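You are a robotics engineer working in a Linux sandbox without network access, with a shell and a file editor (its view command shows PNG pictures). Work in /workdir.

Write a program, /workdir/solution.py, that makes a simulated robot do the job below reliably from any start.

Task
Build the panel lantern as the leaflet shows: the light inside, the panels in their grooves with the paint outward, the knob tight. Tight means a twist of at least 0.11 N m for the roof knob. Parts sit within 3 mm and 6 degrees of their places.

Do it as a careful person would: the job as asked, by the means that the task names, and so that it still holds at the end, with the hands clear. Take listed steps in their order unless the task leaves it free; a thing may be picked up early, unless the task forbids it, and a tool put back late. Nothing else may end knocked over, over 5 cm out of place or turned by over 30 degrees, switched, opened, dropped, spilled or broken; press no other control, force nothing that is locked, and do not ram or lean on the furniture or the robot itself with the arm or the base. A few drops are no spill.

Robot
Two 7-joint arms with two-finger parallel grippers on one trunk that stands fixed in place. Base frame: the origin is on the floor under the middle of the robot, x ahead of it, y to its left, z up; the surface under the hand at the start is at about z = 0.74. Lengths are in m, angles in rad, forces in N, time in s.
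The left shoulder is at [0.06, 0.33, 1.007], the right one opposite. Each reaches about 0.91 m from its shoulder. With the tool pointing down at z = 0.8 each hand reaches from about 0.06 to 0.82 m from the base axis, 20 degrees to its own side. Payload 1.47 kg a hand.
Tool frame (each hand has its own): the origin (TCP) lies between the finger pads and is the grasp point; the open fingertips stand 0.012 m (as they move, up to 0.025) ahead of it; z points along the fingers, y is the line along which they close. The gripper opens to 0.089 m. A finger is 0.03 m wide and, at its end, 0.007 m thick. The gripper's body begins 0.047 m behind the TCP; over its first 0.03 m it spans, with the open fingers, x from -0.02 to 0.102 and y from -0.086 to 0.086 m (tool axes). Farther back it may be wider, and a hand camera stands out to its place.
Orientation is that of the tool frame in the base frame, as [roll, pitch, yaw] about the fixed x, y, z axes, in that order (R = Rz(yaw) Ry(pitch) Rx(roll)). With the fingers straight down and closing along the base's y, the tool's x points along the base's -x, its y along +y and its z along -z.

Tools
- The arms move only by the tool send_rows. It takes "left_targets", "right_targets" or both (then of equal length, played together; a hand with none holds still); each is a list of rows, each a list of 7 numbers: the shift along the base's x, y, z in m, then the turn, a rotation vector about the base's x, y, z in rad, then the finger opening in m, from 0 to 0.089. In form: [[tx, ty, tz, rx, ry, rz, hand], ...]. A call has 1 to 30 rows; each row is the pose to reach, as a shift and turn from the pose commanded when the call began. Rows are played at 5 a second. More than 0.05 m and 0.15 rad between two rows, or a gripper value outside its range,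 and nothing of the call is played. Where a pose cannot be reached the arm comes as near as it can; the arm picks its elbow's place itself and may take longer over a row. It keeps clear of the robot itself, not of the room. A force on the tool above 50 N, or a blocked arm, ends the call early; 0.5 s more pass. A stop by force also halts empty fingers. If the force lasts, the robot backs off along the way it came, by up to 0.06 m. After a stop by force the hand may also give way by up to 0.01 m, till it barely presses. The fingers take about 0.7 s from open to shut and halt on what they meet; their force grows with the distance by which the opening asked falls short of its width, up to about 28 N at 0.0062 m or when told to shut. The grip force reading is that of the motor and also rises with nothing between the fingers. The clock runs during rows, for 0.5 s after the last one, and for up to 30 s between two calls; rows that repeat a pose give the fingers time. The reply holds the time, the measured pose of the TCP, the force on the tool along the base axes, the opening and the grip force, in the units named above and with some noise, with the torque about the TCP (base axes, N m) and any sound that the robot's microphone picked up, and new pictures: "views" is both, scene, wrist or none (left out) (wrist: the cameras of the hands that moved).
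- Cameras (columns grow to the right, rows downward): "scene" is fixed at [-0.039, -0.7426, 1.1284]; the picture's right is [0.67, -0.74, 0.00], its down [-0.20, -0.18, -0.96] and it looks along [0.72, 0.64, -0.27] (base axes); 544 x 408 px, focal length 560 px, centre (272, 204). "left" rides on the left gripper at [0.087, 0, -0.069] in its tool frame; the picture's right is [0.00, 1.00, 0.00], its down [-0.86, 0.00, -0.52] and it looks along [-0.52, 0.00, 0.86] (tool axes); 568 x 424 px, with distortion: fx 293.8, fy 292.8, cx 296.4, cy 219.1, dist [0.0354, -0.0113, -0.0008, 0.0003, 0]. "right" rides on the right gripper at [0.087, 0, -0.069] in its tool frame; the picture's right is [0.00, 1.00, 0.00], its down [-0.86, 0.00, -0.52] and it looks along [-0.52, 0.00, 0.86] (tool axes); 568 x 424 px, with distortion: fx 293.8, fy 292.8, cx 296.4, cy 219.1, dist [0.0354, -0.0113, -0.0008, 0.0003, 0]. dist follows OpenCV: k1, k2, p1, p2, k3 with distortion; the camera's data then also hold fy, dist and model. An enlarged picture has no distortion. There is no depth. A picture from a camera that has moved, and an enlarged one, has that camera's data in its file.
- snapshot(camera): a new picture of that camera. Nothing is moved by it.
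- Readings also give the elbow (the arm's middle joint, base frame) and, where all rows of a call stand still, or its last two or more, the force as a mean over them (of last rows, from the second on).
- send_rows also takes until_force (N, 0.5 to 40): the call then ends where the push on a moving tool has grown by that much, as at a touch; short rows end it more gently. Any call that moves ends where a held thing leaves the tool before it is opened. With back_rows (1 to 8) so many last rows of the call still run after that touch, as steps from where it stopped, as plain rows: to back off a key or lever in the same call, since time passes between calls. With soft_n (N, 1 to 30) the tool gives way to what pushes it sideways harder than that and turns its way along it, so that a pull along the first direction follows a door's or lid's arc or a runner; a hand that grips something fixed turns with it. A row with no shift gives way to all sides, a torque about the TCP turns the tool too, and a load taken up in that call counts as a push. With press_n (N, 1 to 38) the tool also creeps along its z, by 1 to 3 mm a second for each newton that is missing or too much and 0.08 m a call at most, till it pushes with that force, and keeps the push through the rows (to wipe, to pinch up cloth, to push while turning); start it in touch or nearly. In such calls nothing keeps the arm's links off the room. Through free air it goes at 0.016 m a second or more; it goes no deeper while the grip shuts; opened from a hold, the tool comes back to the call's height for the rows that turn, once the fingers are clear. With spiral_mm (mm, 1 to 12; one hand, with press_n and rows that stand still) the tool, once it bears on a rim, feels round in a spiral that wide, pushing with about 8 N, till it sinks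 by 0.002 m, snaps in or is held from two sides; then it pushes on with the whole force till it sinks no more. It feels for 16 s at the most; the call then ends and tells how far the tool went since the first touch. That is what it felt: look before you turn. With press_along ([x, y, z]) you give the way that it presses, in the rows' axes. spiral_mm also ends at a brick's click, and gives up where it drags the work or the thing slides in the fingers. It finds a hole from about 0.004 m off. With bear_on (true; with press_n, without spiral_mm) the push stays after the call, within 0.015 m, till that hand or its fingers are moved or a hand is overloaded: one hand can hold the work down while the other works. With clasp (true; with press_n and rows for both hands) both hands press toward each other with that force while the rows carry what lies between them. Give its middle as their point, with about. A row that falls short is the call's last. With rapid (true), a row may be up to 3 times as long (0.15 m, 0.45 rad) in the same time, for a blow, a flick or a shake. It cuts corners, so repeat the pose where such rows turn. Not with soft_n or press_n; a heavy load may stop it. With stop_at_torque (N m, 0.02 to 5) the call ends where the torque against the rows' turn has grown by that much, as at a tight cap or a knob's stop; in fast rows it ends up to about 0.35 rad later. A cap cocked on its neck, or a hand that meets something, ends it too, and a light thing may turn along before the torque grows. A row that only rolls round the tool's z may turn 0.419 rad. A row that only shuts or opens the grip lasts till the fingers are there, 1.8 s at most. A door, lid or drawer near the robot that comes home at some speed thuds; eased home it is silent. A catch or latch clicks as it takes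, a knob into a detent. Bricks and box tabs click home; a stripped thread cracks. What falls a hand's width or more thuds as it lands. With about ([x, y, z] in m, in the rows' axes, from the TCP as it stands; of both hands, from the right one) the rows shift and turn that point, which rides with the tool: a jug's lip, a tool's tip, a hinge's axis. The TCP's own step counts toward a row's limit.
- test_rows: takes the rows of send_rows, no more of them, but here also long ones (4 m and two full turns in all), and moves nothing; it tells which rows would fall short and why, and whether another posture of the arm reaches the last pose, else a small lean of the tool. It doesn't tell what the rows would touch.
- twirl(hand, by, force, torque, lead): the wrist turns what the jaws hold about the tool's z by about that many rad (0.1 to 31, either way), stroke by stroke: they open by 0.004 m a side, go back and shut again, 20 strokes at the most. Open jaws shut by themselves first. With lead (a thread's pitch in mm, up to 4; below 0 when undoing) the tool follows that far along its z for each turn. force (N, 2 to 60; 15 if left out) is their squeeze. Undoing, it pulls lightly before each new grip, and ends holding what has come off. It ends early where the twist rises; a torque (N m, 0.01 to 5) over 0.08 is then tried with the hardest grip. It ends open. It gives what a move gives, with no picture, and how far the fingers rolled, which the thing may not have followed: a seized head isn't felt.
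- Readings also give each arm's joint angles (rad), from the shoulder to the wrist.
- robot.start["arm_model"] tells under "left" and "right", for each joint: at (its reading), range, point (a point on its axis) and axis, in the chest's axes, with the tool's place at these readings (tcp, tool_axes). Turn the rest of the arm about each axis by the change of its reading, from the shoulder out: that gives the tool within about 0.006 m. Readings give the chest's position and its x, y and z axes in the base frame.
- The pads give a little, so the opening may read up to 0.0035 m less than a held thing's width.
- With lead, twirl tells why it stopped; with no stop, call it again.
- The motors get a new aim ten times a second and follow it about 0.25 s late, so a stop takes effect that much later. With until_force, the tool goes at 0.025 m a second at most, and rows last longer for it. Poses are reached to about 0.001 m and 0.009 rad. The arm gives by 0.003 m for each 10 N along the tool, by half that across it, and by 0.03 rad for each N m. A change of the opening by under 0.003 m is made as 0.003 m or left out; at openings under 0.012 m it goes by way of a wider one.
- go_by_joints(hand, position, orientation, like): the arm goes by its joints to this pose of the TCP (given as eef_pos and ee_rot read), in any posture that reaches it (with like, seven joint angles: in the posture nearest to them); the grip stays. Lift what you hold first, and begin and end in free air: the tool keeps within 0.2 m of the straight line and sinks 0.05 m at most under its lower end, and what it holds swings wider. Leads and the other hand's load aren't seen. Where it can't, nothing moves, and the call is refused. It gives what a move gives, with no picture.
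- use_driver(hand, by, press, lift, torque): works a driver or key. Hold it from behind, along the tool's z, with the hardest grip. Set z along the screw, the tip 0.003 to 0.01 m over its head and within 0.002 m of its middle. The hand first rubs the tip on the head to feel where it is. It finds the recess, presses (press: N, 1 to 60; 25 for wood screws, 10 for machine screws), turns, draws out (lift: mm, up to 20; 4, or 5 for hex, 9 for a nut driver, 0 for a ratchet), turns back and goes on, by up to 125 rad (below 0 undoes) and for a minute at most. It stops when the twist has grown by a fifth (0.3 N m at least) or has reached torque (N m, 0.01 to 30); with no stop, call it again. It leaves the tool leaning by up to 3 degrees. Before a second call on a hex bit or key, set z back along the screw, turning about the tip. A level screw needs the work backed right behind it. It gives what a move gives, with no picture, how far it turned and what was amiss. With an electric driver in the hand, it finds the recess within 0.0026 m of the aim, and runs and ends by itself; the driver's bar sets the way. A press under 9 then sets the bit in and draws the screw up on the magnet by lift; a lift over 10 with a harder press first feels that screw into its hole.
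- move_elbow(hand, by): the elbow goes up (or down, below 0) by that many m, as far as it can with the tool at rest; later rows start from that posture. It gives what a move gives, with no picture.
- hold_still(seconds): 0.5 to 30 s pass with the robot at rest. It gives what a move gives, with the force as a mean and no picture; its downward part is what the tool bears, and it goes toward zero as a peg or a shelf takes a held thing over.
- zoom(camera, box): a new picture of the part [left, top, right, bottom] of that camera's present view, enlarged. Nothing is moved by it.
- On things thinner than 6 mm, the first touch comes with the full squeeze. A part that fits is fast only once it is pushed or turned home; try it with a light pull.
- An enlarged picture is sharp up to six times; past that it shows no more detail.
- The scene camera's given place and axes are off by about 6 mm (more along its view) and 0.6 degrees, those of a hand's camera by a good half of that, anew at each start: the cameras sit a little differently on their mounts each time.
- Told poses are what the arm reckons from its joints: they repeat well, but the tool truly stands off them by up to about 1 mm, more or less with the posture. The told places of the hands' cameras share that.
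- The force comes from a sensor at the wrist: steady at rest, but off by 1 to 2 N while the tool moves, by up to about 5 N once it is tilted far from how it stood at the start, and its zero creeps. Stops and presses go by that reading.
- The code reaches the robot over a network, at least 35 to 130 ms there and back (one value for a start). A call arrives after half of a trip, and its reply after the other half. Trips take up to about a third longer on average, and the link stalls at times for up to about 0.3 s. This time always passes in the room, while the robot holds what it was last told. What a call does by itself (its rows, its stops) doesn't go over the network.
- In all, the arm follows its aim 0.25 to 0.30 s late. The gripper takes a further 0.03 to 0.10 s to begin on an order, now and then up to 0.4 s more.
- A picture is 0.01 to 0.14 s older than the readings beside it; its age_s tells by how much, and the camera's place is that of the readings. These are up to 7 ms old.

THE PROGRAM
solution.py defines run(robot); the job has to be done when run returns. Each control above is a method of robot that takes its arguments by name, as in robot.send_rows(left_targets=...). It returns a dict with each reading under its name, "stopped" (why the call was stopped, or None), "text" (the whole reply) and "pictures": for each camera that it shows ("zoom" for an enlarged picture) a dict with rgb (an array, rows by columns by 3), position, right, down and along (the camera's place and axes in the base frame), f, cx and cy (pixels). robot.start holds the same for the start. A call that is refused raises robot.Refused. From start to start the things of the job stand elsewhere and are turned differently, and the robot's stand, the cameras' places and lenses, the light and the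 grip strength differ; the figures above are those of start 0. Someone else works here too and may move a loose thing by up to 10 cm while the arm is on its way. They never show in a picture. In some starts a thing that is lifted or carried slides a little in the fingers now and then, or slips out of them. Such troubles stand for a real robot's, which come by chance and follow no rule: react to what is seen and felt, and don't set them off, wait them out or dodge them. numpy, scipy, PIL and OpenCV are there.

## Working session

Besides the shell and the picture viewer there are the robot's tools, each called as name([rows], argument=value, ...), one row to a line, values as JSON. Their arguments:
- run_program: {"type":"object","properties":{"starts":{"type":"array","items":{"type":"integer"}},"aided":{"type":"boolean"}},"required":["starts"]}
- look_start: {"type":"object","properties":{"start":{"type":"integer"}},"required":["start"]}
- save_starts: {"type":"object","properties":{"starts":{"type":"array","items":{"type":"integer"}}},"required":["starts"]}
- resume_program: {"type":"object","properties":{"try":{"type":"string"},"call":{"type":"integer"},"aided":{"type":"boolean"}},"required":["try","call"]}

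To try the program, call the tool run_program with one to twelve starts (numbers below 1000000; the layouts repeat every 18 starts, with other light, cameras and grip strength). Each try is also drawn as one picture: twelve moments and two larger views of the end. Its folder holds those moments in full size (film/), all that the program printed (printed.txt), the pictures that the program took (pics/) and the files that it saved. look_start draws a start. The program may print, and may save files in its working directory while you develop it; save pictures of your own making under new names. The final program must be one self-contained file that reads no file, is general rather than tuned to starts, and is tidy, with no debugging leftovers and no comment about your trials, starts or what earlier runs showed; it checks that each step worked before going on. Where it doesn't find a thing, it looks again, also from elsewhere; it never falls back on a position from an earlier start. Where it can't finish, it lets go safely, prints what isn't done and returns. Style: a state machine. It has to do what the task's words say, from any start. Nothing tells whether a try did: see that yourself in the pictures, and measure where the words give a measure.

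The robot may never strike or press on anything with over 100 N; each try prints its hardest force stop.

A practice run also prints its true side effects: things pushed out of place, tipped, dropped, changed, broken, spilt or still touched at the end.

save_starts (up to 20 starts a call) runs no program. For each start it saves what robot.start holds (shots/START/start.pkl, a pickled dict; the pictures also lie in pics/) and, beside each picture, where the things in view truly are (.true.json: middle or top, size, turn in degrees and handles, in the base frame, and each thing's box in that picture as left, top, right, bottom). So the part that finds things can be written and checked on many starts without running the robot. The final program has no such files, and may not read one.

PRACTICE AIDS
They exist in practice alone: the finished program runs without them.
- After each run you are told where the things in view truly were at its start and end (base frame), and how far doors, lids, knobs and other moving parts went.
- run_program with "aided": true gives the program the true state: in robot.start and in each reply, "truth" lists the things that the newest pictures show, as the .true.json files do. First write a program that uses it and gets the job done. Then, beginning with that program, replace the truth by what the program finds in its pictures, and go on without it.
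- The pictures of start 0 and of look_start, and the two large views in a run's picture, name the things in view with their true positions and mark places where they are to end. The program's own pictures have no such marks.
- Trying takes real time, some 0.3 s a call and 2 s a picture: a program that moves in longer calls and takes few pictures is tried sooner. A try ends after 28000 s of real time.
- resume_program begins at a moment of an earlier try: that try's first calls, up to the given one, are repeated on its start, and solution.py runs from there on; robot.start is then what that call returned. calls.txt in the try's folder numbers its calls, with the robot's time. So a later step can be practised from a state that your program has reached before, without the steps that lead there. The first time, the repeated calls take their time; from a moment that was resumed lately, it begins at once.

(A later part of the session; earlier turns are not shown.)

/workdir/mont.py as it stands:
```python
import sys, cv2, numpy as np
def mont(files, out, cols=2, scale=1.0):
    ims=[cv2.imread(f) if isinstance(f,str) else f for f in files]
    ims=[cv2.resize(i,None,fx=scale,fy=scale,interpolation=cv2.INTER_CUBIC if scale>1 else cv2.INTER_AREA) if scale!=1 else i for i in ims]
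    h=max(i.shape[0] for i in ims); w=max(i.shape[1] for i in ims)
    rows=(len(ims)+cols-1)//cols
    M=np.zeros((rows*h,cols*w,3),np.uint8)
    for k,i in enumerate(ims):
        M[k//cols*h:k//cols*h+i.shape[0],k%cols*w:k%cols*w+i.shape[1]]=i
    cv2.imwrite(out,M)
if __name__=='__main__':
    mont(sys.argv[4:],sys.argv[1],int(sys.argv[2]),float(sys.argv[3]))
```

```bash
cd /workdir; cat src/40_arm.py src/50_bench.py src/60_plan.py
```

```text
# ---------------------------------------------------------------- arms

class Link:
    """The robot and its newest readings."""

    def __init__(self, robot):
        self.robot = robot
        self.readings = robot.start

    def call(self, name, **arguments):
        try:
            reply = getattr(self.robot, name)(**arguments)
        except self.robot.Refused as refusal:
            raise Trouble(f'{name} was refused: {refusal}') from None
        if 'left_eef_pos' in reply:
            self.readings = reply
        return reply


Posture = collections.namedtuple('Posture', 'spare twist bend')


class Arm:
    OPEN = 0.089
    UPPER, FORE = 0.2977, 0.3512
    SPAN = 0.646            # shoulder to wrist, all but stretched
    TOOL = 0.2467           # wrist to TCP, along the tool
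    CRANK = 0.076           # wrist to TCP, across the tool
    MOST_TWIST = 2.45       # of the last joint

    def __init__(self, link, side):
        self.link, self.side = link, side
        self.sign = 1 if side == 'left' else -1
        start = link.robot.start
        self.shoulder = np.add(start['chest position'], start['arm_model'][side]['point'][0])
        self.lens = {key: start['pictures'][side][key] for key in ('f', 'cx', 'cy')}
        self.picture_size = np.array(start['pictures'][side]['rgb'].shape[1::-1])
        self.camera = inverse(self.pose) @ camera_pose(start['pictures'][side])
        self.mount = np.eye(4)          # the camera's true pose in its told frame
        self.calibrated = self.parked = False
        self.table_colour = None
        self.dice = np.random.default_rng(0)
        self.opening = self.OPEN
        self.aim = self.pose            # the commanded pose

    def reading(self, name):
        return np.array(self.link.readings[f'{self.side}_{name}'])

    @property
    def pose(self):
        m = pose(self.reading('eef_pos'))
        m[:3, :3] = Rotation.from_euler('xyz', self.reading('ee_rot')).as_matrix()
        return m

    @property
    def gap(self):
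        return float(self.reading('finger_gap'))

    def bearing(self, place):
        return np.arctan2(place[1] - self.shoulder[1], place[0] - self.shoulder[0])

    def posture(self, m):
        """With the elbow on top: the reach left over, the last joint's twist and the wrist's downward bend."""
        line = m[:3, 3] - self.TOOL * m[:3, 2] - self.shoulder
        x, y, z = line @ m[:3, :3]
        wrist = line - self.CRANK * m[:3, :2] @ (x, y) / np.hypot(x, y)
        span, level = length(wrist), np.hypot(*wrist[:2])
        corner = np.arccos(np.clip((span ** 2 + self.FORE ** 2 - self.UPPER ** 2) / (2 * span * self.FORE), -1, 1))
        forearm_dip = corner + 0.22 - np.arctan2(wrist[2], level)
        tool_dip = np.arctan2(-m[2, 2], m[:2, 2] @ wrist[:2] / level)
        return Posture(self.SPAN - span, np.arctan2(y, x), tool_dip - forearm_dip)

    def reaches(self, m, spare=0.0):
        posture = self.posture(m)
        return posture.spare >= spare and abs(posture.twist) <= self.MOST_TWIST

    @property
    def wound_up(self):
        """Whether the elbow or the wrist has wandered far from its usual posture."""
        joints = self.reading('joint angles')
        return np.abs(joints[[0, 2, 4]]).max() > 1.8 or joints[5] < 0

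    def inward(self, m):
        way = (self.shoulder - m[:3, 3]) * (1, 1, 0)
        return way / length(way)

    def drawn_in(self, m, spare=0.008):
        """The pose, moved level toward the shoulder as far as the reach needs."""
        for step in np.arange(0, 0.3, 0.004):
            nearer = shifted(m, step * self.inward(m))
            if self.posture(nearer).spare >= spare:
                return nearer
        raise Trouble('a pose is out of reach')

    def line(self, a, b, step, turn_step=0.13):
        """Poses from a to b, turning the way round that the last joint allows."""
        first, last = tool_angles(a), tool_angles(b)
        for angles, m in ((first, a), (last, b)):
            bearing = self.bearing(m[:3, 3])
            angles[0] = bearing + wrap(angles[0] - bearing)
        way = b[:3, 3] - a[:3, 3]
        count = int(max(1, np.ceil(length(way) / step - 0.01), np.ceil(length(last - first) / turn_step)))
        return [tool_pose(a[:3, 3] + way * k / count, *(first + (last - first) * k / count))
                for k in range(1, count + 1)]

    def play(self, path, opening=None, **options):
        """Goes through the poses; returns why it stopped early, or None."""
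        if opening is not None:
            self.opening = float(np.clip(opening, 0, self.OPEN))
        while path:
            rows = []
            for m in path[:30]:
                turn = turn_between(self.aim, m)
                if rows and length(turn) > 2.8:
                    break
                rows.append([float(v) for v in (*(m[:3, 3] - self.aim[:3, 3]), *turn, self.opening)])
            reply = self.link.call('send_rows', **{f'{self.side}_targets': rows}, **options)
            asked, got = path[len(rows) - 1], self.pose
            astray = length((got - asked)[:3, 3]) > 2.5 * MM or length(turn_between(asked, got)) > 0.016
            self.aim = got if astray or reply['stopped'] else asked
            if reply['stopped']:
                return reply['stopped']
            path = path[len(rows):]
        return None

    def path(self, goals, step):
        return [m for a, b in zip([self.aim, *goals], goals) for m in self.line(a, b, step)]

    def move(self, *goals, step=0.035):
        """Goes through free air by way of the goals and comes to rest."""
        stopped = self.play(self.path(goals, step) + [goals[-1]])
        if stopped or length(self.pose[:3, 3] - goals[-1][:3, 3]) > 4 * MM:
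            raise Trouble(f'the {self.side} hand did not arrive: {stopped or "out of reach"}')

    def feel(self, *goals, force, step=5 * MM):
        """Goes slowly by way of the goals; tells whether a touch stopped it."""
        stopped = self.play(self.path(goals, step), until_force=force)
        if stopped and 'left the tool' in stopped:
            raise Trouble(f'the {self.side} hand lost what it held')
        return stopped is not None

    def home_in(self, goal, points, tolerance):
        """Brings points (in the tool frame) to where they are at the goal, seen from above.

        The arm takes poses only in steps of about 1 mm and half a degree, but tells them more finely.
        So poses near the goal are tried until one is good.
        """
        middle, bias = pose(carry(goal, points).mean(0)), np.zeros(3)
        for attempt in range(16):
            miss = (carry(self.pose, points) - carry(goal, points)) * (1, 1, 0)
            if abs(self.pose[2, 3] - goal[2, 3]) < 1.2 * MM and np.abs(miss).max() < tolerance * (1 + attempt / 20):
                return
            bias += 0.4 * miss.mean(0) * (attempt > 0)
            lean = pose(turn=self.dice.uniform(-0.35, 0.35, 3) * DEG * (attempt > 0))
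            near = shifted(middle @ lean @ inverse(middle) @ goal, -bias)
            self.move(shifted(near, self.dice.uniform((-1, -1, 1), (1, 1, 2)) * MM), near)

    def set_fingers(self, opening):
        self.play([self.aim], opening)

    def twirl(self, by, torque):
        """Turns what the jaws hold along an M8 thread; tells whether the twist rose to the torque."""
        stopped = self.link.call('twirl', hand=self.side, by=by, lead=1.25, torque=torque)['stopped']
        self.aim, self.opening = self.pose, self.gap
        return stopped is not None and 'twist' in stopped

    def unwind(self, goal):
        """Goes to the goal by the joints, into the posture with the elbow on top."""
        bearing = self.bearing(goal[:3, 3])
        like = [-self.sign * bearing, 0.1, 0, 1.8, 0, 1.3, self.sign * wrap(tool_angles(goal)[0] - bearing)]
        self.link.call('go_by_joints', hand=self.side, position=goal[:3, 3].tolist(), like=[float(v) for v in like],
                       orientation=Rotation.from_matrix(goal[:3, :3]).as_euler('xyz').tolist())
        self.aim = self.pose

    def snapshot(self):
        return Shot(self.link.call('snapshot', camera=self.side)['pictures'][self.side], self)

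    def zoom(self, points, margin=10):
        """An enlarged picture that holds the points."""
        local = carry(inverse(self.pose @ self.camera @ self.mount), points)
        pixels = local[:, :2] / np.maximum(local[:, 2:], 0.01) * self.lens['f'] + (self.lens['cx'], self.lens['cy'])
        low, high = (np.clip(p, 0, self.picture_size) for p in (pixels.min(0) - margin, pixels.max(0) + margin))
        size = self.picture_size * max(((high - low) / self.picture_size).max(), 0.2)
        low = np.clip((low + high - size) / 2, 0, self.picture_size - size)
        reply = self.link.call('zoom', camera=self.side, box=[int(v) for v in (*low, *(low + size))])
        return Shot(reply['pictures']['zoom'], self)

    def looking_at(self, point, heading, tilt, distance):
        """The tool pose that has the point in the middle of the picture, or above it where the wrist bends no further."""
        eye = point - distance * (tool_pose(point, heading, tilt) @ self.camera)[:3, 2]
        for less in np.arange(0, 26, 5) * DEG:
            m = tool_pose(point, heading, tilt - less)
            m = shifted(m, eye - (m @ self.camera)[:3, 3])
            if self.posture(m).bend > 0.2:
                break
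        return m

# ---------------------------------------------------------------- the bench

class Bench:
    """Where everything is, and how much room is left between the things."""

    def __init__(self):
        loose = [Thing(shape, np.eye(4)) for shape in (BASE, ROOF, PANEL_BLOCK, POST_BLOCK, LIGHT, KNOB, LEAFLET)]
        self.base, self.roof, self.panel_block, self.post_block, self.light, self.knob, self.leaflet = loose
        self.posts = [Thing(POST, m, self.post_block) for m in POST_HOLES]
        self.panels = [Thing(PANEL, m, self.panel_block) for m in PANEL_SLOTS]
        self.all = loose + self.posts + self.panels
        self.parts = [self.light, self.roof, self.knob] + self.posts + self.panels
        self.lost = set(loose)
        self.table = None       # its outline

    def things(self, but=()):
        """All whose place is known."""
        return [t for t in self.all if t not in self.lost and t.carrier not in self.lost and t not in but]

    def lose(self, part):
        part.ride_with(None)
        self.lost.add(part)

    def room(self, points, but=(), most=0.03):
        """The least distance from the points to any thing, up to `most`."""
        least = most
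        for thing in self.things(but):
            m, solids = thing.pose, thing.shape.solids
            local = carry(inverse(m), points)
            near = ((local > solids[:, 0].min(0) - most) & (local < solids[:, 1].max(0) + most)).all(1)
            if near.any():
                least = min(least, distance_to(points[near], m, solids).min())
        return least

    def free_height(self):
        """Above it nothing stands but the leaflet."""
        tops = [t.points[:, 2].max() for t in self.things([self.leaflet]) if not isinstance(t.carrier, Arm)]
        return max(tops + [TABLE_Z + 0.125]) + 0.018

    def inside_table(self, points):
        return min(cv2.pointPolygonTest(self.table, (float(x), float(y)), True) for x, y in points[:, :2])

    def outline_table(self, shots):
        plane = grid(np.arange(0.3, 0.95, 0.003), np.arange(-0.7, 0.5, 0.003), TABLE_Z)
        green = 0
        for shot in shots:
            pixels = shot.project(plane)
            green = green | (shot.sample(shot.colours['table'], pixels) > 0.7) & shot.inside(pixels)
        green = cv2.morphologyEx(green.astype(np.uint8), cv2.MORPH_OPEN, np.ones((9, 9)))
        count, patches, stats, _ = cv2.connectedComponentsWithStats(green)
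        if count < 2:
            raise Trouble('the table is not seen')
        largest = patches == 1 + stats[1:, cv2.CC_STAT_AREA].argmax()
        self.table = cv2.convexHull(plane[largest][:, :2].astype(np.float32))

    def fit(self, shots, thing, slack=ON_TABLE, reach=3 * MM):
        """Fits a thing near its known pose; the base and the roof count as one with all that is built on them."""
        riders = [t for t in self.all if t.rides_on(thing) and thing.shape in (BASE, ROOF)]
        shape = thing.shape.joined([(t.shape, inverse(thing.pose) @ t.pose) for t in riders]) if riders else thing.shape
        leans = (0, 1.4, -1.4, 2.8, -2.8, 4.2, -4.2) if shape is PANEL else [0]      # its edges lie close together
        guesses = [thing.pose @ pose(turn=(lean * DEG, 0, 0)) for lean in leans]
        level = inverse(shifted(thing.pose, -thing.place))
        return best_fit(shots, shape, guesses, slack, self.things(riders + [thing]), reach, level)

    def refit(self, shots, thing, *limits, share=0.6):
        """Corrects a thing's pose by the pictures; tells whether they show it there."""
        result = self.fit(shots, thing, *limits)
        if result.share >= share and result.count >= 12:
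            thing.pose = result.pose
            return True
        return False

    def find(self, shots, thing, low=(0.4, -0.6), high=(0.9, 0.36)):
        """Looks for a loose thing between two corners; tells whether it was found."""
        shape, before, options = thing.shape, thing.pose, []
        self.lost.discard(thing)
        riders = [t for t in self.all if t.carrier is thing]
        if thing is self.leaflet:
            options = [(score, m) for m, score in
                       search(shots, shape, (0.7, -0.3), (0.95, 0.3), np.arange(-20, 21, 2) * DEG, 1) if score > 0.4]
        else:
            probes = [(colour, np.round(carry(t.local, p), 3)) for t in riders for colour, p in t.shape.probes]
            for m, score in search(shots, shape, low, high, most=5, more_probes=probes):
                if shape.period:
                    m = m @ upright(0, 0, 0, -shape.period * round(wrap(yaw_of(m) - yaw_of(before)) / shape.period))
                thing.pose = m
                if score < 0.3 or self.room(thing.points, riders + [thing, self.leaflet]) < -0.009:
                    continue
                for reach in (3 * MM, 7 * MM):
                    result = self.fit(shots, thing, ON_TABLE, reach)
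                    if result.share >= 0.6 and result.count >= 0.25 * len(shape.edges) and score * result.share > 0.3:
                        options.append((score * result.share, result.pose))
        thing.pose = max(options, key=lambda option: option[0])[1] if options else before
        if not options:
            self.lost.add(thing)
        return bool(options)

# ---------------------------------------------------------------- planning

class Move:
    """A part on its way to a seat: a pose in the frame of `host`, or on the table if that is None."""

    def __init__(self, part, arm, grasp, host, seat, entry):
        self.part, self.arm, self.grasp, self.host, self.seat, self.entry = part, arm, grasp, host, seat, entry
        self.tries = 0
        self.gauged = False                 # whether a touch has told how far the part hangs down
        self.goal = None                    # the tool's pose once the part is seated

    @property
    def target(self):
        return self.host.pose @ self.seat if self.host else self.seat


class Planner:
    def __init__(self, bench, arms):
        self.bench, self.arms = bench, arms

    def roomy(self, arm, m, body):
        """The pose, drawn toward the shoulder until it is in reach and the body is clear of the leaflet."""
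        m, leaflet = arm.drawn_in(m), self.bench.leaflet
        while leaflet not in self.bench.lost and distance_to(
                carry(m, body[::3]), leaflet.pose, leaflet.shape.solids).min() < 0.012:
            m = shifted(m, 0.006 * arm.inward(m))
        return m

    def way_up(self, arm, m, body):
        """Poses that lead from m up until the body (points in the tool frame) is above all things."""
        rise = self.bench.free_height() - carry(m, body)[:, 2].min()
        if rise <= 0:
            return []
        return [arm.drawn_in(shifted(m, UP * h), 0.003) for h in np.linspace(0, rise, int(rise / 0.03) + 2)[1:]]

    def route(self, arm, goal, body):
        """Two lists of poses from where the hand is to the goal: up and across above all things, then down."""
        up, down = self.way_up(arm, arm.aim, body), self.way_up(arm, goal, body)[::-1] + [goal]
        across = arm.line(([arm.aim] + up)[-1], down[0], 0.035)
        return up + [self.roomy(arm, m, body) for m in across[:-1]] + down[:1], down[1:]

    def vantage(self, arm, point, turn=0.0, tilt=30 * DEG, distance=0.22):
        """A pose above all things from which the camera sees the point."""
        m, body = arm.looking_at(point, arm.bearing(point) + turn, tilt, distance), hand_skin(arm.opening)
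        return self.roomy(arm, shifted(m, UP * max(0, self.bench.free_height() - carry(m, body)[:, 2].min())), body)

    @staticmethod
    def strain(arm, m, rise):
        """How awkward it is for the arm to work between a pose and `rise` above it."""
        low, high = arm.posture(m), arm.posture(shifted(m, UP * rise))
        spare = min(low.spare, high.spare)
        if spare < 0.004 or abs(low.twist) > arm.MOST_TWIST or low.bend < 0.05 or m[2, 2] > -0.5:
            return np.inf
        return 0.06 * low.twist ** 2 + 15 * max(0, 0.03 - spare) + 3 * max(0, 0.3 - low.bend)

    def is_clear(self, arm, part, grasp, m, entry):
        """Whether hand and part have room at a tool pose and on the way up from it."""
        hand = np.concatenate([hand_skin(grasp.opening), skin(finger_boxes(grasp.width))])
        load = carry(inverse(grasp.tool), part.shape.skin)
        if carry(m, hand)[:, 2].min() < TABLE_Z + 0.5 * MM:
            return False
        for tool in [m] + self.way_up(arm, m, np.concatenate([hand, load])):
            if self.bench.room(carry(tool, hand), [part]) < 2 * MM:
                return False
            if tool[2, 3] - m[2, 3] > entry + 0.014 and self.bench.room(carry(tool, load), [part]) < 2 * MM:
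                return False
        return True

    def best_move(self, part, choices, host, seats, entry):
        """The easiest way to take the part to one of the seats, or None."""
        options, turns = [], np.arange(0, 2 * np.pi - 0.01, part.shape.period or 30 * DEG)
        for arm, grasp in itertools.product(self.arms, choices):
            pick = self.strain(arm, part.pose @ grasp.tool, 0.025) + grasp.cost
            if pick == np.inf:
                continue
            for (rank, seat), turn in itertools.product(enumerate(seats), turns):
                move = Move(part, arm, grasp, host, seat @ upright(0, 0, 0, turn), entry)
                cost = pick + self.strain(arm, move.target @ grasp.tool, entry + 0.012) + 0.1 * rank
                if cost < np.inf:
                    options.append((cost, move))
        can_pick = functools.cache(lambda arm, k: self.is_clear(
            arm, part, choices[k], part.pose @ choices[k].tool, 0.016))
        for _, move in sorted(options, key=lambda option: option[0]):
            index = next(k for k, grasp in enumerate(choices) if grasp is move.grasp)
            if can_pick(move.arm, index) and self.is_clear(move.arm, part, move.grasp, move.target @ move.grasp.tool, entry):
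                return move
        return None

    def move_aside(self, part, keep_off=np.zeros((0, 3))):
        """A move that leaves the part upright where it is easy to take, away from the points to keep off."""
        bench = self.bench
        if part.shape is PANEL:
            taken = [t.local[:3, 3] for t in bench.panels if t.carrier is bench.panel_block]
            slots = [m for m in PANEL_SLOTS if all(length(m[:3, 3] - place) > 0.02 for place in taken)]
            slots.sort(key=lambda m: length((bench.panel_block.pose @ m)[:2, 3]))
            seats = [m @ upright(0, 0, 0, turn) for m in slots[:2] for turn in (0, np.pi)]
            return self.best_move(part, FOR_MOVING[PANEL], bench.panel_block, seats, 14 * MM)
        spots = []
        for place in grid(np.arange(0.42, 0.72, 0.02), np.arange(-0.5, 0.34, 0.02), TABLE_Z).reshape(-1, 3):
            room = min([bench.room(place[None] + 0.01 * UP, [part], 0.2)] + [np.hypot(*(keep_off - place).T[:2]).min(initial=1)])
            near = min(length((place - arm.shoulder)[:2]) for arm in self.arms) < 0.63
            if near and room > part.shape.radius + 0.03 and bench.inside_table(place[None]) > part.shape.radius + 0.025:
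                spots.append((length(place - part.place) + 4 * max(0, part.shape.radius + 0.06 - room), place))
        seats = [upright(*place, turn) for _, place in sorted(spots, key=lambda spot: spot[0])[:5]
                 for turn in (np.arange(4) * QUARTER if part.shape is POST else [0])]
        return self.best_move(part, FOR_MOVING[part.shape], None, seats, 0.0)

    def base_spare(self, m):
        """The reach left over for building on a base at this pose."""
        panel_arm = min(self.arms, key=lambda arm: length(self.bench.panel_block.place - arm.shoulder))
        top = m[2, 3] + 0.215
        spares = [arm.posture(tool_pose((*m[:2, 3], top - 0.02), 0)).spare for arm in self.arms]
        return min(spares + [panel_arm.posture(tool_pose((*(m @ seat)[:2, 3], top), 0)).spare for seat in PANEL_SEATS])

    def base_path(self):
        """The shortest way to slide the base to where both arms can build on it, as places 1 cm apart."""
        bench, step = self.bench, 0.005
        base, small = bench.base, [bench.light, bench.knob]
        movable = [t for t in bench.all if t is base or t.carrier is base or t in small]
        outline = carry(base.pose, skin(boxes((-64, 64, -64, 64, 10, 10)), 10 * MM))
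        corners = carry(base.pose, np.array([(*c, 0) for c in rectangle(64, 64)]) * MM)
        queue, done = [(0.0, [(0, 0)])], set()
        while queue:
            cost, path = heapq.heappop(queue)
            if path[-1] in done or cost > 0.4:
                continue
            done.add(path[-1])
            by = np.array([*path[-1], 0]) * step
            room = bench.room(outline + by, movable)
            if len(path) > 1 and (room < 0.002 or bench.inside_table(corners + by) < 0.003):
                continue
            if room > 0.012 and self.base_spare(shifted(base.pose, by)) > 0.016:
                return [base.place + np.array([*cell, 0]) * step for cell in path]
            for i, j in itertools.product((-1, 0, 1), repeat=2):
                further = step * np.hypot(i, j) * (1 + 150 * max(0, 0.014 - room))
                heapq.heappush(queue, (cost + further, path + [(path[-1][0] + i, path[-1][1] + j)]))
        raise Trouble('there is no room to bring the base within reach')
```

```bash
cd /workdir; cat src/70_job.py
```

```text
# ---------------------------------------------------------------- the job

State = enum.Enum('State', 'SURVEY HUNT ARRANGE DRAG CHOOSE PICK ALIGN INSERT GAUGE SCREW RELEASE CHECK RECOVER FINISH END')


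class Step(collections.namedtuple('Step', 'name parts host seat')):
    def is_done(self):
        return any(t.carrier is self.host and length((t.local - self.seat)[:3, 3]) < 0.02 for t in self.parts)


OVERVIEWS = [(0, 0), (0.07, 0.06), (-0.05, 0.14)]      # ahead, aside
TWIST = 0.15                                        # N m, for the knob
STANDING = freedom(1.5, 1.5, 0.5, 1, 1, 3)          # a part in a block or in the lantern
HELD = {LIGHT: freedom(2, 1.5, 0.2, 0.3, 0.5, 0), POST: freedom(3, 1.5, 1, 0.5, 3, 0.6),
        PANEL: freedom(2, 1.5, 0.3, 0.5, 0.7, 0.5), ROOF: freedom(2, 1.5, 1, 1, 2, 3), KNOB: freedom(2, 1.5, 0.2, 0.3, 0.5, 0)}
TOLERANCE = {LIGHT: 0.35 * MM, POST: 0.25 * MM, PANEL: 0.25 * MM, ROOF: 1 * MM, KNOB: 0.4 * MM}
HOME = {LIGHT: 2.4 * MM, POST: 5 * MM, PANEL: 8 * MM, ROOF: 4 * MM, KNOB: 9.5 * MM}      # a touch lower down means "in"
SEARCH = [(0, 0), (0, 0), (1.8, 0), (-1.8, 0), (0, 1.8), (0, -1.8), (3.2, 1), (-3.2, -1), (2, -2), (-2, 2), (4.5, 0), (-4.5, 0)]


class Job:
    MOST_TROUBLES = 14

    def __init__(self, robot):
        self.link = Link(robot)
        self.arms = [Arm(self.link, 'left'), Arm(self.link, 'right')]
        self.bench = bench = Bench()
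        self.planner = Planner(bench, self.arms)
        self.steps = ([Step('the light', [bench.light], bench.base, LIGHT_SEAT)]
                      + [Step(f'post {k + 1}', bench.posts, bench.base, m) for k, m in enumerate(POST_SEATS)]
                      + [Step(f'panel {k + 1}', bench.panels, bench.base, m) for k, m in enumerate(PANEL_SEATS)]
                      + [Step('the roof', [bench.roof], bench.base, ROOF_SEAT),
                         Step('the knob', [bench.knob], bench.roof, KNOB_SEAT)])
        self.state = State.SURVEY
        self.move = None
        self.troubles = 0
        self.retries = 0            # troubles since the last part went in
        self.surveys = 0            # in a row
        self.shots = []             # of the last survey

    def open_steps(self):
        return [step for step in self.steps if not step.is_done()]

    def run(self):
        while self.state is not State.END:
            try:
                self.state = getattr(self, self.state.name.lower())()
            except Trouble as trouble:
                print(f'{self.state.name}: {trouble}')
                self.troubles += 1
                self.retries += 1
                self.state = State.RECOVER if self.troubles <= self.MOST_TROUBLES else State.FINISH

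    # ------------------------------------------------------------ getting about

    def body(self, arm):
        """Points of the hand and of what it holds, in the tool frame."""
        held = [carry(t.local, t.shape.skin) for t in self.bench.all if t.carrier is arm]
        return np.concatenate([hand_skin(arm.opening)] + held)

    def travel(self, arm, goal):
        across, down = self.planner.route(arm, goal, self.body(arm))
        arm.parked = False
        arm.move(*across)
        if down and arm.feel(*down, force=6):
            raise Trouble(f'the {arm.side} hand met something on its way down')

    def unwind(self, arm):
        """Lifts the hand well above all things and sets the arm's joints back there."""
        arm.play(arm.path(self.planner.way_up(arm, arm.aim, self.body(arm)), 0.035))
        heading = arm.bearing(arm.aim[:3, 3])
        high = tool_pose(arm.shoulder + (0.36 * np.cos(heading), 0.36 * np.sin(heading), 0.08), heading, 10 * DEG)
        arm.play(arm.path([shifted(arm.aim, high[:3, 3] - arm.aim[:3, 3])], 0.035))
        arm.unwind(high)
        arm.parked = False

    def park(self, arm):
        if not arm.parked:
            if arm.wound_up:
                self.unwind(arm)
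            self.travel(arm, tool_pose((0.38, arm.sign * 0.42, 1.08), 0, 30 * DEG))
            arm.parked = True

    def take_turn(self, arm):
        """Gets the other arm out of the way, and this one into shape."""
        self.park(self.arms[arm is self.arms[0]])
        if arm.wound_up and not self.move:
            self.unwind(arm)
        return arm

    def nearest_arm(self, thing):
        return self.take_turn(min(self.arms, key=lambda arm: length(thing.place - arm.shoulder)))

    # ------------------------------------------------------------ looking

    def overview(self, ahead=0.0, aside=0.0):
        """One picture from each hand, high above the table."""
        shots = []
        for arm in sorted(self.arms, key=lambda arm: arm.parked):
            view = arm.drawn_in(tool_pose((0.51 + ahead, arm.sign * (0.19 + aside) - 0.06, 1.11), 0, 30 * DEG))
            if arm.table_colour is None:
                arm.unwind(view)
            else:
                self.travel(arm, view)
            shots.append(arm.snapshot())
            if arm.table_colour is None:
                arm.table_colour = shots[-1].table_colour()
        return shots

    def calibrate(self, arm):
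        """Finds how the camera sits on the hand, from several views of the base."""
        bench, base, shots = self.bench, self.bench.base, []
        self.take_turn(arm)
        for turn, tilt, distance in ((0, 30, 0.24), (50, 35, 0.22), (90, 5, 0.24), (-45, 30, 0.32), (-90, 10, 0.24)):
            self.travel(arm, self.planner.vantage(arm, base.place, turn * DEG, tilt * DEG, distance))
            shots.append(arm.zoom(base.points, 20))
            result = fit(shots, BASE, upright(*base.place[:2], TABLE_Z, yaw_of(base.pose)), freedom(10, 10, 0, 0, 0, 10),
                         bench.things([base]), 8 * MM, mount_slack=freedom(3, 3, 4, 0.6, 0.6, 0.6))
            if result.share < 0.65:
                arm.mount = np.eye(4)
                raise Trouble(f'the {arm.side} camera does not show the base where it should be')
            base.pose = result.pose
        arm.calibrated = True

    def survey(self):
        """Sees that each loose thing is where it was, and looks for those that are not."""
        bench = self.bench
        self.shots = shots = self.overview(*OVERVIEWS[self.surveys % len(OVERVIEWS)])
        self.surveys += 1
        for arm in self.arms[::-1]:
            if not arm.calibrated:
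                if not any(bench.find([shot], bench.base) for shot in sorted(shots, key=lambda shot: shot.arm is not arm)):
                    raise Trouble('the base is not seen')
                self.calibrate(arm)
        if bench.table is None:
            bench.outline_table(shots)
        loose = [t for t in bench.all if t.carrier is None]
        for thing in loose:
            if thing not in bench.lost and thing.shape not in (LEAFLET, POST, PANEL):
                fits = [result for result in (bench.fit([shot], thing) for shot in shots) if result.count >= 20]
                if fits and max(result.share for result in fits) < 0.65:
                    bench.lost.add(thing)
        for thing in loose:
            if thing in bench.lost and thing.shape not in (POST, PANEL):
                bench.find(shots, thing)
        if not any(post.carrier is bench.post_block for post in bench.posts):
            bench.lost.discard(bench.post_block)
        if bench.lost - set(bench.parts):
            raise Trouble('not found: ' + ', '.join(t.shape.name for t in bench.lost))
        return State.HUNT

    def hunt(self):
        if self.bench.lost:
            raise Trouble('not found: ' + ', '.join(t.shape.name for t in self.bench.lost))
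        self.surveys = 0
        return State.ALIGN if self.move else State.ARRANGE

    def study(self, part):
        """Looks at a part from near by: where it is, and how its grooves or its paint face."""
        bench, arm = self.bench, self.nearest_arm(part)
        middle = carry(part.pose, (0, 0, 0.6 * part.shape.height))
        if part.shape is PANEL:
            middle += 0.07 * part.pose[:3, 1] * np.sign(part.pose[:3, 1] @ arm.inward(part.pose))
        self.travel(arm, self.planner.vantage(arm, middle, (0, 25, -25)[self.retries % 3] * DEG))
        if part.carrier and not bench.refit([arm.zoom(part.carrier.points, 20)], part.carrier, ON_TABLE, 5 * MM):
            raise Trouble(f'the {part.carrier.shape.name} is not where it was')
        shot = arm.zoom(part.points, 15)
        if not bench.refit([shot], part, *((STANDING, 2.5 * MM) if part.carrier else (ON_TABLE, 5 * MM))):
            bench.lose(part)
            raise Trouble(f'the {part.shape.name} is not where it was')
        if part.shape is POST:
            part.pose = grooves_ahead(shot, part.pose)
        if part.shape is PANEL:
            face = carry(part.pose, grid(np.arange(-30, 31, 3) * MM, [0.0], 0.0) + np.arange(60, 85, 3)[:, None] * MM * UP)
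            painted = shot.sample(shot.colours['wood'], shot.project(face)).mean() < 0.5
            if painted != (carry(inverse(part.pose), shot.eye[:3, 3])[1] < 0):
                part.pose = part.pose @ upright(0, 0, 0, np.pi)

    def look_at_held(self, shot):
        """Measures how the part sits in the fingers; it may have slid or swung."""
        move = self.move
        part, pads = move.part, move.grasp.pads
        slack = HELD[part.shape] * ((1, 1, 0, 1, 0.25, 1) if move.gauged else 1)
        others = self.bench.things([part, move.host])
        slides = ([(aside, 0, 0) for aside in (0, 2, -2)] + [(0, 0, swing) for swing in (3, -3, 6, -6, 10, -10)]
                  + [(0, down, 0) for down in np.arange(4, move.grasp.overlap / MM, 4)])
        guesses = (part.pose @ pads @ pose((0, aside * MM, -down * MM), (0, swing * DEG, 0)) @ inverse(pads)
                   for aside, down, swing in slides)
        result = best_fit([shot], part.shape, guesses, slack, others, (2 if part.shape is PANEL else 3.5) * MM, pads)
        if result.share < 0.5:
            raise Trouble(f'the {part.shape.name} is not seen in the fingers')
        move.gauged &= length(result.pose[:3, 3] - part.place) < 2 * MM
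        part.pose = result.pose

    def look_at_seat(self, shot):
        """Measures where the part has to go."""
        move, bench = self.move, self.bench
        if move.host is None:
            return move.seat
        if not bench.refit([shot], move.host, freedom(3, 3, 0 if move.gauged else 0.7, 0, 0, 2), 5 * MM):
            raise Trouble(f'the {move.host.shape.name} is not where it was')
        target = move.target
        if move.part.shape is PANEL and move.host is bench.base:
            grooves = []
            for side in (-1, 1):
                post = min(bench.posts, key=lambda t: length(t.place - carry(target, (side * 43 * MM, 0, 0))))
                top = carry(post.pose, np.array([(*corner, 104) for corner in GROOVED]) * MM)
                if shot.sees(top, bench.things([post])).mean() > 0.25:
                    bench.refit([shot], post, freedom(0.5, 0.5, 0.2, 0.4, 0.4, 1.5), 1.2 * MM)
                grooves.append(min(carry(post.pose, np.array([(6, 0, 104), (0, 6, 104)]) * MM),
                                   key=lambda p: length((p - target[:3, 3])[:2])))
            (x, y, _), (dx, dy, _) = np.mean(grooves, axis=0), grooves[1] - grooves[0]
            target = upright(x, y, target[2, 3], np.arctan2(dy, dx))
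        return target

    # ------------------------------------------------------------ bringing the base within reach

    def arrange(self):
        bench, planner = self.bench, self.planner
        if planner.base_spare(bench.base.pose) > 0.006:
            return State.CHOOSE
        swept = np.concatenate([bench.base.points[::7] + place - bench.base.place for place in planner.base_path()])
        for thing in (bench.light, bench.knob):
            if thing.carrier is None and distance_to(swept, thing.pose, thing.shape.solids).min() < 0.015:
                self.study(thing)
                self.move = planner.move_aside(thing, swept)
                if self.move is None:
                    raise Trouble(f'the {thing.shape.name} is in the way of the base')
                return State.PICK
        return State.DRAG

    def drag(self):
        """Slides the base by shut fingers in its recess."""
        bench, base, arm = self.bench, self.bench.base, self.nearest_arm(self.bench.base)
        path = self.planner.base_path()

        def in_recess(place, tilt):
            m = tool_pose(place + UP * (16 * MM + 9 * MM * np.sin(tilt)), arm.bearing(base.place), tilt)
            return shifted(m, -tip_ahead(0) * m[:3, 2])

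        tilt = next((t for t in (0, 10 * DEG, 20 * DEG) if arm.reaches(shifted(in_recess(base.place, t), 0.04 * UP), 0.004)),
                    30 * DEG)
        arm.opening = 0.0
        self.travel(arm, shifted(in_recess(base.place, tilt), 0.04 * UP))
        if not bench.refit([arm.zoom(base.points, 20)], base):
            raise Trouble('the base is not where it was')
        floor = in_recess(base.place, tilt)
        arm.move(shifted(floor, 0.012 * UP))
        if not arm.feel(shifted(floor, -4 * MM * UP), force=4, step=2 * MM) or arm.pose[2, 3] > floor[2, 3] + 3 * MM:
            raise Trouble('the fingers did not find the recess')
        start, way = shifted(arm.aim, 2 * MM * UP), path[-1] - path[0]
        places = path + [path[-1] + 7 * MM * way / length(way)]
        if arm.play([shifted(start, place - path[0]) for place in places], until_force=10):
            raise Trouble('the base does not slide')
        arm.move(shifted(arm.aim, 0.04 * UP - 4 * MM * way / length(way)))
        base.pose = shifted(base.pose, way)
        self.travel(arm, self.planner.vantage(arm, base.place))
        if not bench.find([arm.snapshot()], base, base.place[:2] - 0.03, base.place[:2] + 0.03):
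            raise Trouble('the base is not seen after sliding it')
        return State.ARRANGE

    # ------------------------------------------------------------ one part after the other

    def choose(self):
        if not self.open_steps():
            return State.FINISH
        step = self.open_steps()[0]
        part = min((t for t in step.parts if t.carrier is not step.host),
                   key=lambda t: min(length(t.place - arm.shoulder) for arm in self.arms))
        self.study(part)
        self.move = (self.planner.best_move(part, FOR_BUILDING[part.shape], step.host, [step.seat], ENTRY[part.shape])
                     or self.planner.move_aside(part))
        if self.move is None:
            raise Trouble(f'there is no way to take the {part.shape.name}')
        return State.PICK

    def pick(self):
        move = self.move
        part, grasp, arm = move.part, move.grasp, self.take_turn(move.arm)
        arm.opening = grasp.opening
        self.travel(arm, arm.drawn_in(shifted(part.pose @ grasp.tool, 0.04 * UP), 0.003))
        shot = arm.zoom(part.points, 40 if part.carrier else 10)
        if part.carrier:
            self.bench.refit([shot], part.carrier, freedom(3, 3, 0, 0, 0, 1), 4 * MM)
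        if not self.bench.refit([shot], part, *((STANDING, 2 * MM) if part.carrier else (ON_TABLE, 4 * MM))):
            raise Trouble(f'the {part.shape.name} is not where it was')
        goal = part.pose @ grasp.tool
        if arm.feel(shifted(goal, 0.03 * UP), goal, force=6):
            raise Trouble(f'the fingers met something on the way to the {part.shape.name}')
        arm.set_fingers(0)
        if not -4.5 * MM < arm.gap - grasp.width < 2 * MM or arm.gap < 0.4 * MM:
            arm.set_fingers(grasp.opening)
            raise Trouble(f'the {part.shape.name} is not between the fingers')
        part.carrier, part.local = arm, inverse(grasp.tool)
        arm.move(shifted(arm.aim, 0.022 * UP), step=8 * MM)
        return State.ALIGN

    def align(self):
        """Brings the part just above its seat, by pictures that show both."""
        move = self.move
        part, arm = move.part, self.take_turn(move.arm)
        foot = part.shape.skin[part.shape.skin[:, 2] == 0]
        tolerance = TOLERANCE[part.shape] if move.host else 2 * MM
        hover = shifted(move.target @ inverse(part.local), (move.entry + 4 * MM) * UP)
        if length((hover - arm.aim)[:2, 3]) > 0.015 or arm.aim[2, 3] > hover[2, 3] + 0.04:
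            arm.parked = False
            arm.move(*self.planner.route(arm, hover, self.body(arm))[0])
        for _ in range(5):
            around = carry(move.target, skin(boxes((-54, 54, -40, 40, 0, 0))) + move.entry * UP)
            shot = arm.zoom(np.concatenate([part.points, around]))
            self.look_at_held(shot)
            move.goal = self.look_at_seat(shot) @ inverse(part.local)
            search = tolerance * np.array([*SEARCH[move.tries], 0]) @ upright(0, 0, 0, tool_angles(move.goal)[0])[:3, :3].T
            hover = shifted(move.goal, (move.entry + 3 * MM) * UP + search)
            off = carry(hover @ part.local, foot) - carry(part.pose, foot)
            inside = off[:, 2].min() > 6 * MM and np.abs(off[:, :2]).max() < 2 * MM
            if inside or np.abs(off[:, :2]).max() < 1.4 * tolerance and np.abs(off[:, 2]).max() < 2 * MM:
                break
            if off[:, 2].min() < -8 * MM:
                way = [m for m in self.planner.way_up(arm, hover, self.body(arm))[::-1] if m[2, 3] < arm.aim[2, 3]]
                if arm.feel(*way, shifted(hover, 2 * MM * UP), force=4):
                    return State.GAUGE
            else:
                arm.home_in(hover, carry(part.local, foot), tolerance)
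        return State.INSERT

    def height_left(self):
        return self.move.arm.pose[2, 3] - self.move.goal[2, 3]

    def at_height(self, height):
        """The pose straight above or below the present one that leaves the part so high over its seat."""
        return shifted(self.move.arm.aim, (height - self.height_left()) * UP)

    def insert(self):
        """Lowers the part till it touches, and tells by the height whether it is in."""
        move, arm = self.move, self.move.arm
        home = HOME[move.part.shape] if move.host else 0.02
        touched = self.height_left() > move.entry and arm.feel(self.at_height(move.entry - 4 * MM), force=3, step=MM)
        for force in (4, 7):
            if not touched or home <= self.height_left() < move.entry - 3 * MM:
                touched = arm.feel(self.at_height(-5 * MM), force=force, step=3 * MM)
        if touched and self.height_left() < home:
            return State.SCREW if move.host is self.bench.roof else State.RELEASE
        move.tries += 1
        if move.tries == len(SEARCH):
            raise Trouble(f'the {move.part.shape.name} does not go in')
        if not move.gauged or abs(self.height_left() - move.entry) > 1.5 * MM:
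            return State.GAUGE
        arm.move(self.at_height(move.entry + 0.028), step=0.015)
        return State.ALIGN

    def gauge(self):
        """Touches down beside the seat, which tells how far the part hangs down; a panel with either end."""
        move, arm, part = self.move, self.move.arm, self.move.part
        above = self.at_height(max(self.height_left(), move.entry) + 8 * MM)
        arm.move(above, step=0.015)
        ends = (9, -9) if move.entry == ENTRY[PANEL] else [0]
        lows = []
        for end in ends:
            beside = shifted(above, 7.5 * MM * above[:3, 1] + end * MM * part.pose[:3, 0])
            arm.move(beside, step=0.015)
            if not arm.feel(self.at_height(move.entry - 5 * MM), force=3, step=2 * MM):
                raise Trouble(f'the {part.shape.name} does not touch down where it should')
            lows.append(self.height_left() - move.entry)
            arm.move(beside)
        swing = (lows[0] - lows[-1]) / (61 * MM)        # from the lower corner to the edge of the other post
        lower = (max(lows) - 37.5 * MM * abs(swing)) * UP
        part.pose = shifted(part.pose @ move.grasp.pads @ pose(turn=swing * move.grasp.pads[1, :3])
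                            @ inverse(move.grasp.pads), -lower)
        move.gauged = True
        arm.move(shifted(above, 0.02 * UP))
        return State.ALIGN

    def screw(self):
        """Runs the knob down lightly, so that the lantern does not turn along, and then draws it tight."""
        move, bench, arm = self.move, self.bench, self.move.arm
        tight = False
        for _ in range(7):
            tight = arm.twirl(31, 0.07) and arm.twirl(1, TWIST)
            if tight:
                break
        move.part.carrier, move.part.local, self.move = bench.roof, KNOB_SEAT, None
        shot = arm.zoom(bench.roof.points)
        seen = bench.refit([shot], bench.roof) and bench.refit([shot], bench.knob, freedom(0.3, 0.3, 4, 0.1, 0.1, 0), 5 * MM)
        if not (tight and seen and length((bench.knob.local - KNOB_SEAT)[:3, 3]) < 2.5 * MM):
            self.troubles = 99
            raise Trouble('the knob is not tight in its place')
        return State.CHOOSE

    def release(self):
        move = self.move
        part, arm = move.part, move.arm
        if part.shape is POST and move.host is self.bench.base:
            outward = move.target[:3, :3] @ (-1, -1, 0)
            arm.move(shifted(arm.aim, 0.8 * MM * outward + 0.5 * MM * UP))
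        part.ride_with(move.host)
        arm.set_fingers(move.grasp.width + 0.014)
        arm.move(shifted(arm.aim, 0.025 * UP), step=0.012)
        part.local = move.seat
        if move.host is self.bench.base:
            return State.CHECK
        self.move = None
        return State.ARRANGE

    def check(self):
        """Sees that the new part, and all that is still open to view, sits in its seat."""
        bench, base, arm = self.bench, self.bench.base, self.move.arm
        self.move = None
        unseen = [bench.roof] if bench.roof.carrier is base else [t for t in bench.parts if t.carrier is base]
        for turn, tilt in ((0, 30), (50, 15), (-50, 15)):
            self.travel(arm, self.planner.vantage(arm, base.place + 0.1 * UP, turn * DEG, tilt * DEG, 0.18))
            shot = arm.zoom(np.concatenate([t.points for t in unseen + [base]]))
            if not bench.refit([shot], base):
                raise Trouble('the base is not where it was')
            unseen = [t for t in unseen if not bench.refit([shot], t, STANDING, 2 * MM)]
            if not unseen:
                self.retries = 0
                return State.CHOOSE
        for part in unseen:
            bench.lose(part)
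        raise Trouble('not seen in its place: ' + ', '.join(t.shape.name for t in unseen))

    def recover(self):
        move = self.move
        if move and move.part.carrier is move.arm and move.arm.gap < move.grasp.width - 3.6 * MM:
            self.bench.lose(move.part)
            move.arm.set_fingers(move.grasp.opening)
        if move and move.part.carrier is not move.arm:
            self.move = None
        elif move:
            move.tries, move.gauged = 0, False
        return State.SURVEY if self.retries < 4 else State.FINISH

    def finish(self):
        for arm in self.arms:
            self.park(arm)
        left = ', '.join(step.name for step in self.open_steps())
        print(f'Not done: {left}.' if left else 'The lantern is built.')
        return State.END


def run(robot):
    Job(robot).run()
```

```bash
cd /workdir; cat build.py; ls dev runs; cat dev/ed.py; cat dev/x4.py; ls src; cat lg.py tr.py
```

```text
"""build.py final | dev [RUN CALL [STATE]] [+extra.py]"""
import sys,glob,pickle,base64
src=''.join(open(f).read() for f in sorted(glob.glob('/workdir/src/*.py')))
args=[a for a in sys.argv[1:] if a[0]!='+']
if args[0]=='dev':
    src+=open('/workdir/dev/debug.py').read()
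    if len(args)>1:
        S=[s for s in pickle.load(open(f'/workdir/runs/{args[1]}/states.pkl','rb')) if pickle.loads(s)['call']==int(args[2]) and (len(args)<4 or pickle.loads(s)['state']==args[3])]
        print([pickle.loads(s)['state'] for s in S])
        src=src.replace('RESUME=None','RESUME=%r'%base64.b64encode(S[0]).decode())
    for a in sys.argv[1:]:
        if a[0]=='+': src+='\n'+open(a[1:]).read()
compile(src,'s','exec'); open('/workdir/solution.py','w').write(src)
dev:
debug.py
e1.py
e2.py
e3.py
e4.py
e5.py
e6.py
ed.py
fit0.py
off.py
off2.py
rect.py
t1.py
t2.py
t3.py
t4.py
t5.py
truth.py
x1.py
x2.py
x3.py
x4.py
xlib.py

runs:
002_start0
003_start3
004_start3
005_start3
006_start3
007_start3
008_start0
008_start12
008_start13
008_start14
008_start16
008_start4
008_start8
008_start9
009_start0
009_start14
009_start3
010_start14
011_start14
012_start0
012_start11
012_start14
012_start3
013_start1
013_start11
013_start14
013_start3
014_start11
014_start14
014_start3
015_start3
016_start3
017_start3
018_start3
019_start3
020_start3
021_start0
021_start1
021_start2
021_start4
021_start5
021_start6
021_start7
021_start8
def sub(f,a,b):
    f='/workdir/'+f; s=open(f).read(); assert s.count(a)==1,(f,a[:80],s.count(a)); open(f,'w').write(s.replace(a,b))
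def cut(f,a,z,b):
    """replace from a up to (not including) z"""
    f='/workdir/'+f; s=open(f).read(); assert s.count(a)==1,(f,a[:80],s.count(a)); i=s.index(a); j=s.index(z,i+1) if z else len(s); open(f,'w').write(s[:i]+b+s[j:])
G,S,V,A,B,P,J,D='src/10_geometry.py','src/20_shapes.py','src/30_vision.py','src/40_arm.py','src/50_bench.py','src/60_plan.py','src/70_job.py','dev/debug.py'
def _pack(s):
    return dict(side=s.arm.side,tool=s.tool,gap=s.gap,told=s.told,focal=s.focal,centre=s.centre,rgb=cv2.imencode('.png',s.rgb.astype(np.uint8))[1])
def _hunt(self):
    b=self.bench
    if not b.lost:
        self.surveys=0; return State.ALIGN if self.move else State.ARRANGE
    part=next(iter(b.lost)); T=[t for t in (_TRUTH[0] or []) if t['name']==_NAMES[part.shape.name]]
    known=[carry(t.pose,(0,0,t.shape.height/2)) for t in b.things() if t.shape is part.shape]
    T=[t for t in T if all(length(t['centre']-k)>0.008 for k in known)]
    log('lost',part.shape.name,T); print('lost',part.shape.name,[(t['centre'],t['yaw'],t['tilt']) for t in T])
    c=np.array(T[0]['centre']) if T else np.array([*part.place[:2],0.77])
    part.pose=pose(c); arm=self.nearest_arm(part); shots=[]; c=c+np.random.uniform(-.015,.015,3)
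    for turn,tilt in ((0,50),(70,5),(0,5),(-70,5)):
        self.travel(arm,self.planner.vantage(arm,c,turn*DEG,tilt*DEG,0.24))
        shots.append(arm.zoom(c+skin(boxes((-90,90,-90,90,-20,50)),0.05)))
    pickle.dump(dict(state=_dump(self),part=b.all.index(part),truth=T,far=[_pack(s) for s in self.shots],near=[_pack(s) for s in shots]),open('hunt%d.pkl'%_N[0],'wb'))
    return State.END
Job.hunt=_hunt; _wrap('hunt')
10_geometry.py
20_shapes.py
30_vision.py
40_arm.py
50_bench.py
60_plan.py
70_job.py
"""lg.py RUN FROM TO [regex-to-drop]  compact log"""
import sys,re,glob
f=glob.glob('/workdir/runs/%s*/log.txt'%sys.argv[1])[0]; a,b=int(sys.argv[2]),int(sys.argv[3]); drop=sys.argv[4] if len(sys.argv)>4 else None
prev=None
for l in open(f):
    m=re.match(r' *(\d+) +([\d.]+) +(.*)',l)
    if not m: print(l.rstrip()[:200]); continue
    if not a<=int(m[1])<=b: continue
    t=m[3]
    if drop and re.search(drop,t): continue
    if re.match(r'send . 3  at',t) and 'STOP' not in t:
        if prev=='d': continue
        prev='d'
    else: prev=None
    t=re.sub(r' q3.*?q7 \S+','',t).replace('h/t/r ','').replace('share ','').replace('until_f=','u')
    t=re.sub(r'(\d\.\d)\d\b(?=[ )])',r'\1',t) if t.startswith('fit') and 0 else t
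    print(m[1],t[:330])
"""tr.py RUNGLOB [n]  lines before each trouble"""
import sys,glob,re
n=int(sys.argv[2]) if len(sys.argv)>2 else 2
for f in sorted(glob.glob('/workdir/runs/%s*/log.txt'%sys.argv[1])):
    L=open(f).read().split('\n')
    for i,l in enumerate(L):
        if 'TROUBLE' in l or 'Traceback' in l:
            print('--',f.split('/')[-2][4:],re.sub(r' +',' ',l)[:120])
            for x in L[max(0,i-n):i]: print('    ',re.sub(r' +',' ',re.sub(r' q3.*?q7 \S+|h/t/r |share ','',x))[:135])
```

```bash
cd /workdir; cat dev/dev*.py 2>/dev/null | head -200; cat dev/off.py dev/off2.py; cat dev/t5.py
```

```text
import sys,pickle,glob,time,numpy as np,cv2
sys.path[:0]=['/workdir','/workdir/dev']
from mont import mont
def load(*nums):
    g={}
    src=''.join(open(f).read() for f in sorted(glob.glob('/workdir/src/*.py')) if not nums or int(f.split('/')[-1][:2]) in nums)
    open('/tmp/sol_off.py','w').write(src)
    exec(compile(src,'/tmp/sol_off.py','exec'),g); return g
class FakeArm:
    def __init__(s,tool,gap=0.089): s.pose=tool; s.gap=gap; s.mount=np.eye(4); s.table_colour=None
NAMES={'base':'lantern base','roof':'lantern roof','post block':'post block','panel block':'slotted block','light':'battery tea light','knob':'roof knob','post':'grooved post','panel':'poured panel'}
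def draw(g,shot,items,k=2,things=()):
    im=cv2.resize(shot.rgb[...,::-1].astype(np.uint8),None,fx=k,fy=k,interpolation=cv2.INTER_CUBIC)
    for shape,m in items:
        if len(shape.edges): pts=g['visible_edges'](shot,shape,m,things)[0]
        else: pts=np.array([p for c,p in shape.probes])
        for p in shot.project(g['carry'](m,pts)): cv2.circle(im,tuple(np.round(((p+.5)*k-.5)*16).astype(int).tolist()),18,(0,0,255),-1,cv2.LINE_AA,4)
    return im
from off import *
import json
def states(run): return [pickle.loads(s) for s in pickle.load(open(glob.glob(f'/workdir/runs/{run}*/states.pkl')[0],'rb'))]
def world(g,d):
    b=g['Bench'](); arms=[]
    for v in d['arms']:
        a=FakeArm(v['aim']); vars(a).update(v); arms.append(a)
    T=b.all+arms; b.lost=set(); b.table=d['table']
    for t,(c,l,lost) in zip(b.all,d['things']):
        t.carrier,t.local=(None if c is None else T[c]),l
        if lost: b.lost.add(t)
    return b,arms
def shot(g,run,n,arm,gap=None):
    R=glob.glob(f'/workdir/runs/{run}*')[0]
    calls=[int(l.split()[0]) for l in open(R+'/calls.txt') if l.split()[-1] in('zoom','snapshot')]
    files=sorted(glob.glob(R+'/pics/*.png'),key=lambda f:int(f.split('/')[-1].split('_')[0]))
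    f=files[calls.index(n)-len(calls)]
    p=json.load(open(f[:-3]+'json')); p['rgb']=cv2.imread(f)[...,::-1].copy()
    arm.pose=g['camera_pose'](p)@g['inverse'](arm.camera); arm.gap=arm.opening if gap is None else gap
    return g['Shot'](p,arm)
from off2 import *
import re
g=load(); MM=1e-3
cases=[]
for run in sys.argv[1:]:
    S=states(run); L=open(glob.glob(f'/workdir/runs/{run}*/log.txt')[0]).read()
    for m in re.finditer(r'fit base \[(\d+)\] share (\S+) n (\d+).*? at (\S+) (\S+) (\S+)  T (\S+) (\S+) (\S+) y(\S+)',L):
        n=int(m[1]); d=[d for d in S if d['call']<n][-1]
        if d['state'] not in('ALIGN','CHECK'): continue
        b,arms=world(g,d); nr=sum(t.carrier is b.base for t in b.all)
        if nr<2: continue
        cases.append((run,n,d,np.array([float(m[4])+float(m[7]),float(m[5])+float(m[8])])*MM,float(m[2]),nr))
rng=np.random.default_rng(0)
res=[]
for run,n,d,xy,share,nr in cases[::2]+[c for c in cases if c[4]<0.6]:
    b,arms=world(g,d); mv=d['move']; arm=(b.all+arms)[mv['arm']]
    try: s=shot(g,run,n,arm,mv['grasp'][2] if d['state']=='ALIGN' else None)
    except IndexError: continue
    for t in b.all:
        if t.carrier is b.base:
            t.local=min([g['LIGHT_SEAT']] if t is b.light else g['POST_SEATS'] if t.shape is g['POST'] else g['PANEL_SEATS'],key=lambda m:np.linalg.norm((m-t.local)[:3,3]))
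    yaw=g['yaw_of'](b.base.pose); row=[]
    for scan in(False,True):
        g['SCAN'][0]=scan; out=[]; t0=time.time(); r2=np.random.default_rng(n)
        for k in range(3):
            b.base.pose=g['upright'](*(xy+r2.uniform(-3,3,2)*MM),0.74,yaw+r2.uniform(-.03,.03))
            r=b.fit([s],b.base,g['freedom'](3,3,0.7,0,0,2),5*MM); out.append((np.linalg.norm(r.pose[:2,3]-xy)*1000,r.share,r.pose[2,3]*1000-740))
        row.append(out); dt=(time.time()-t0)/3
    res.append(row); o=np.array(row)
    if o[1,:,0].max()>2.2 or o[1,:,1].min()<0.6: print(run,n,d['state'],nr,'was %.2f'%share,'n',r.count,'icp',np.round(o[0,:,0],1),np.round(o[0,:,1],2),'scan',np.round(o[1,:,0],1),np.round(o[1,:,1],2),np.round(o[1,:,2],1))
o=np.array(res); print(len(o),'bad icp',(o[:,0,:,0]>2.2).mean(),'bad scan',(o[:,1,:,0]>2.2).mean(),'share',np.percentile(o[:,1,:,1],[2,10,50]),'t',dt)
```

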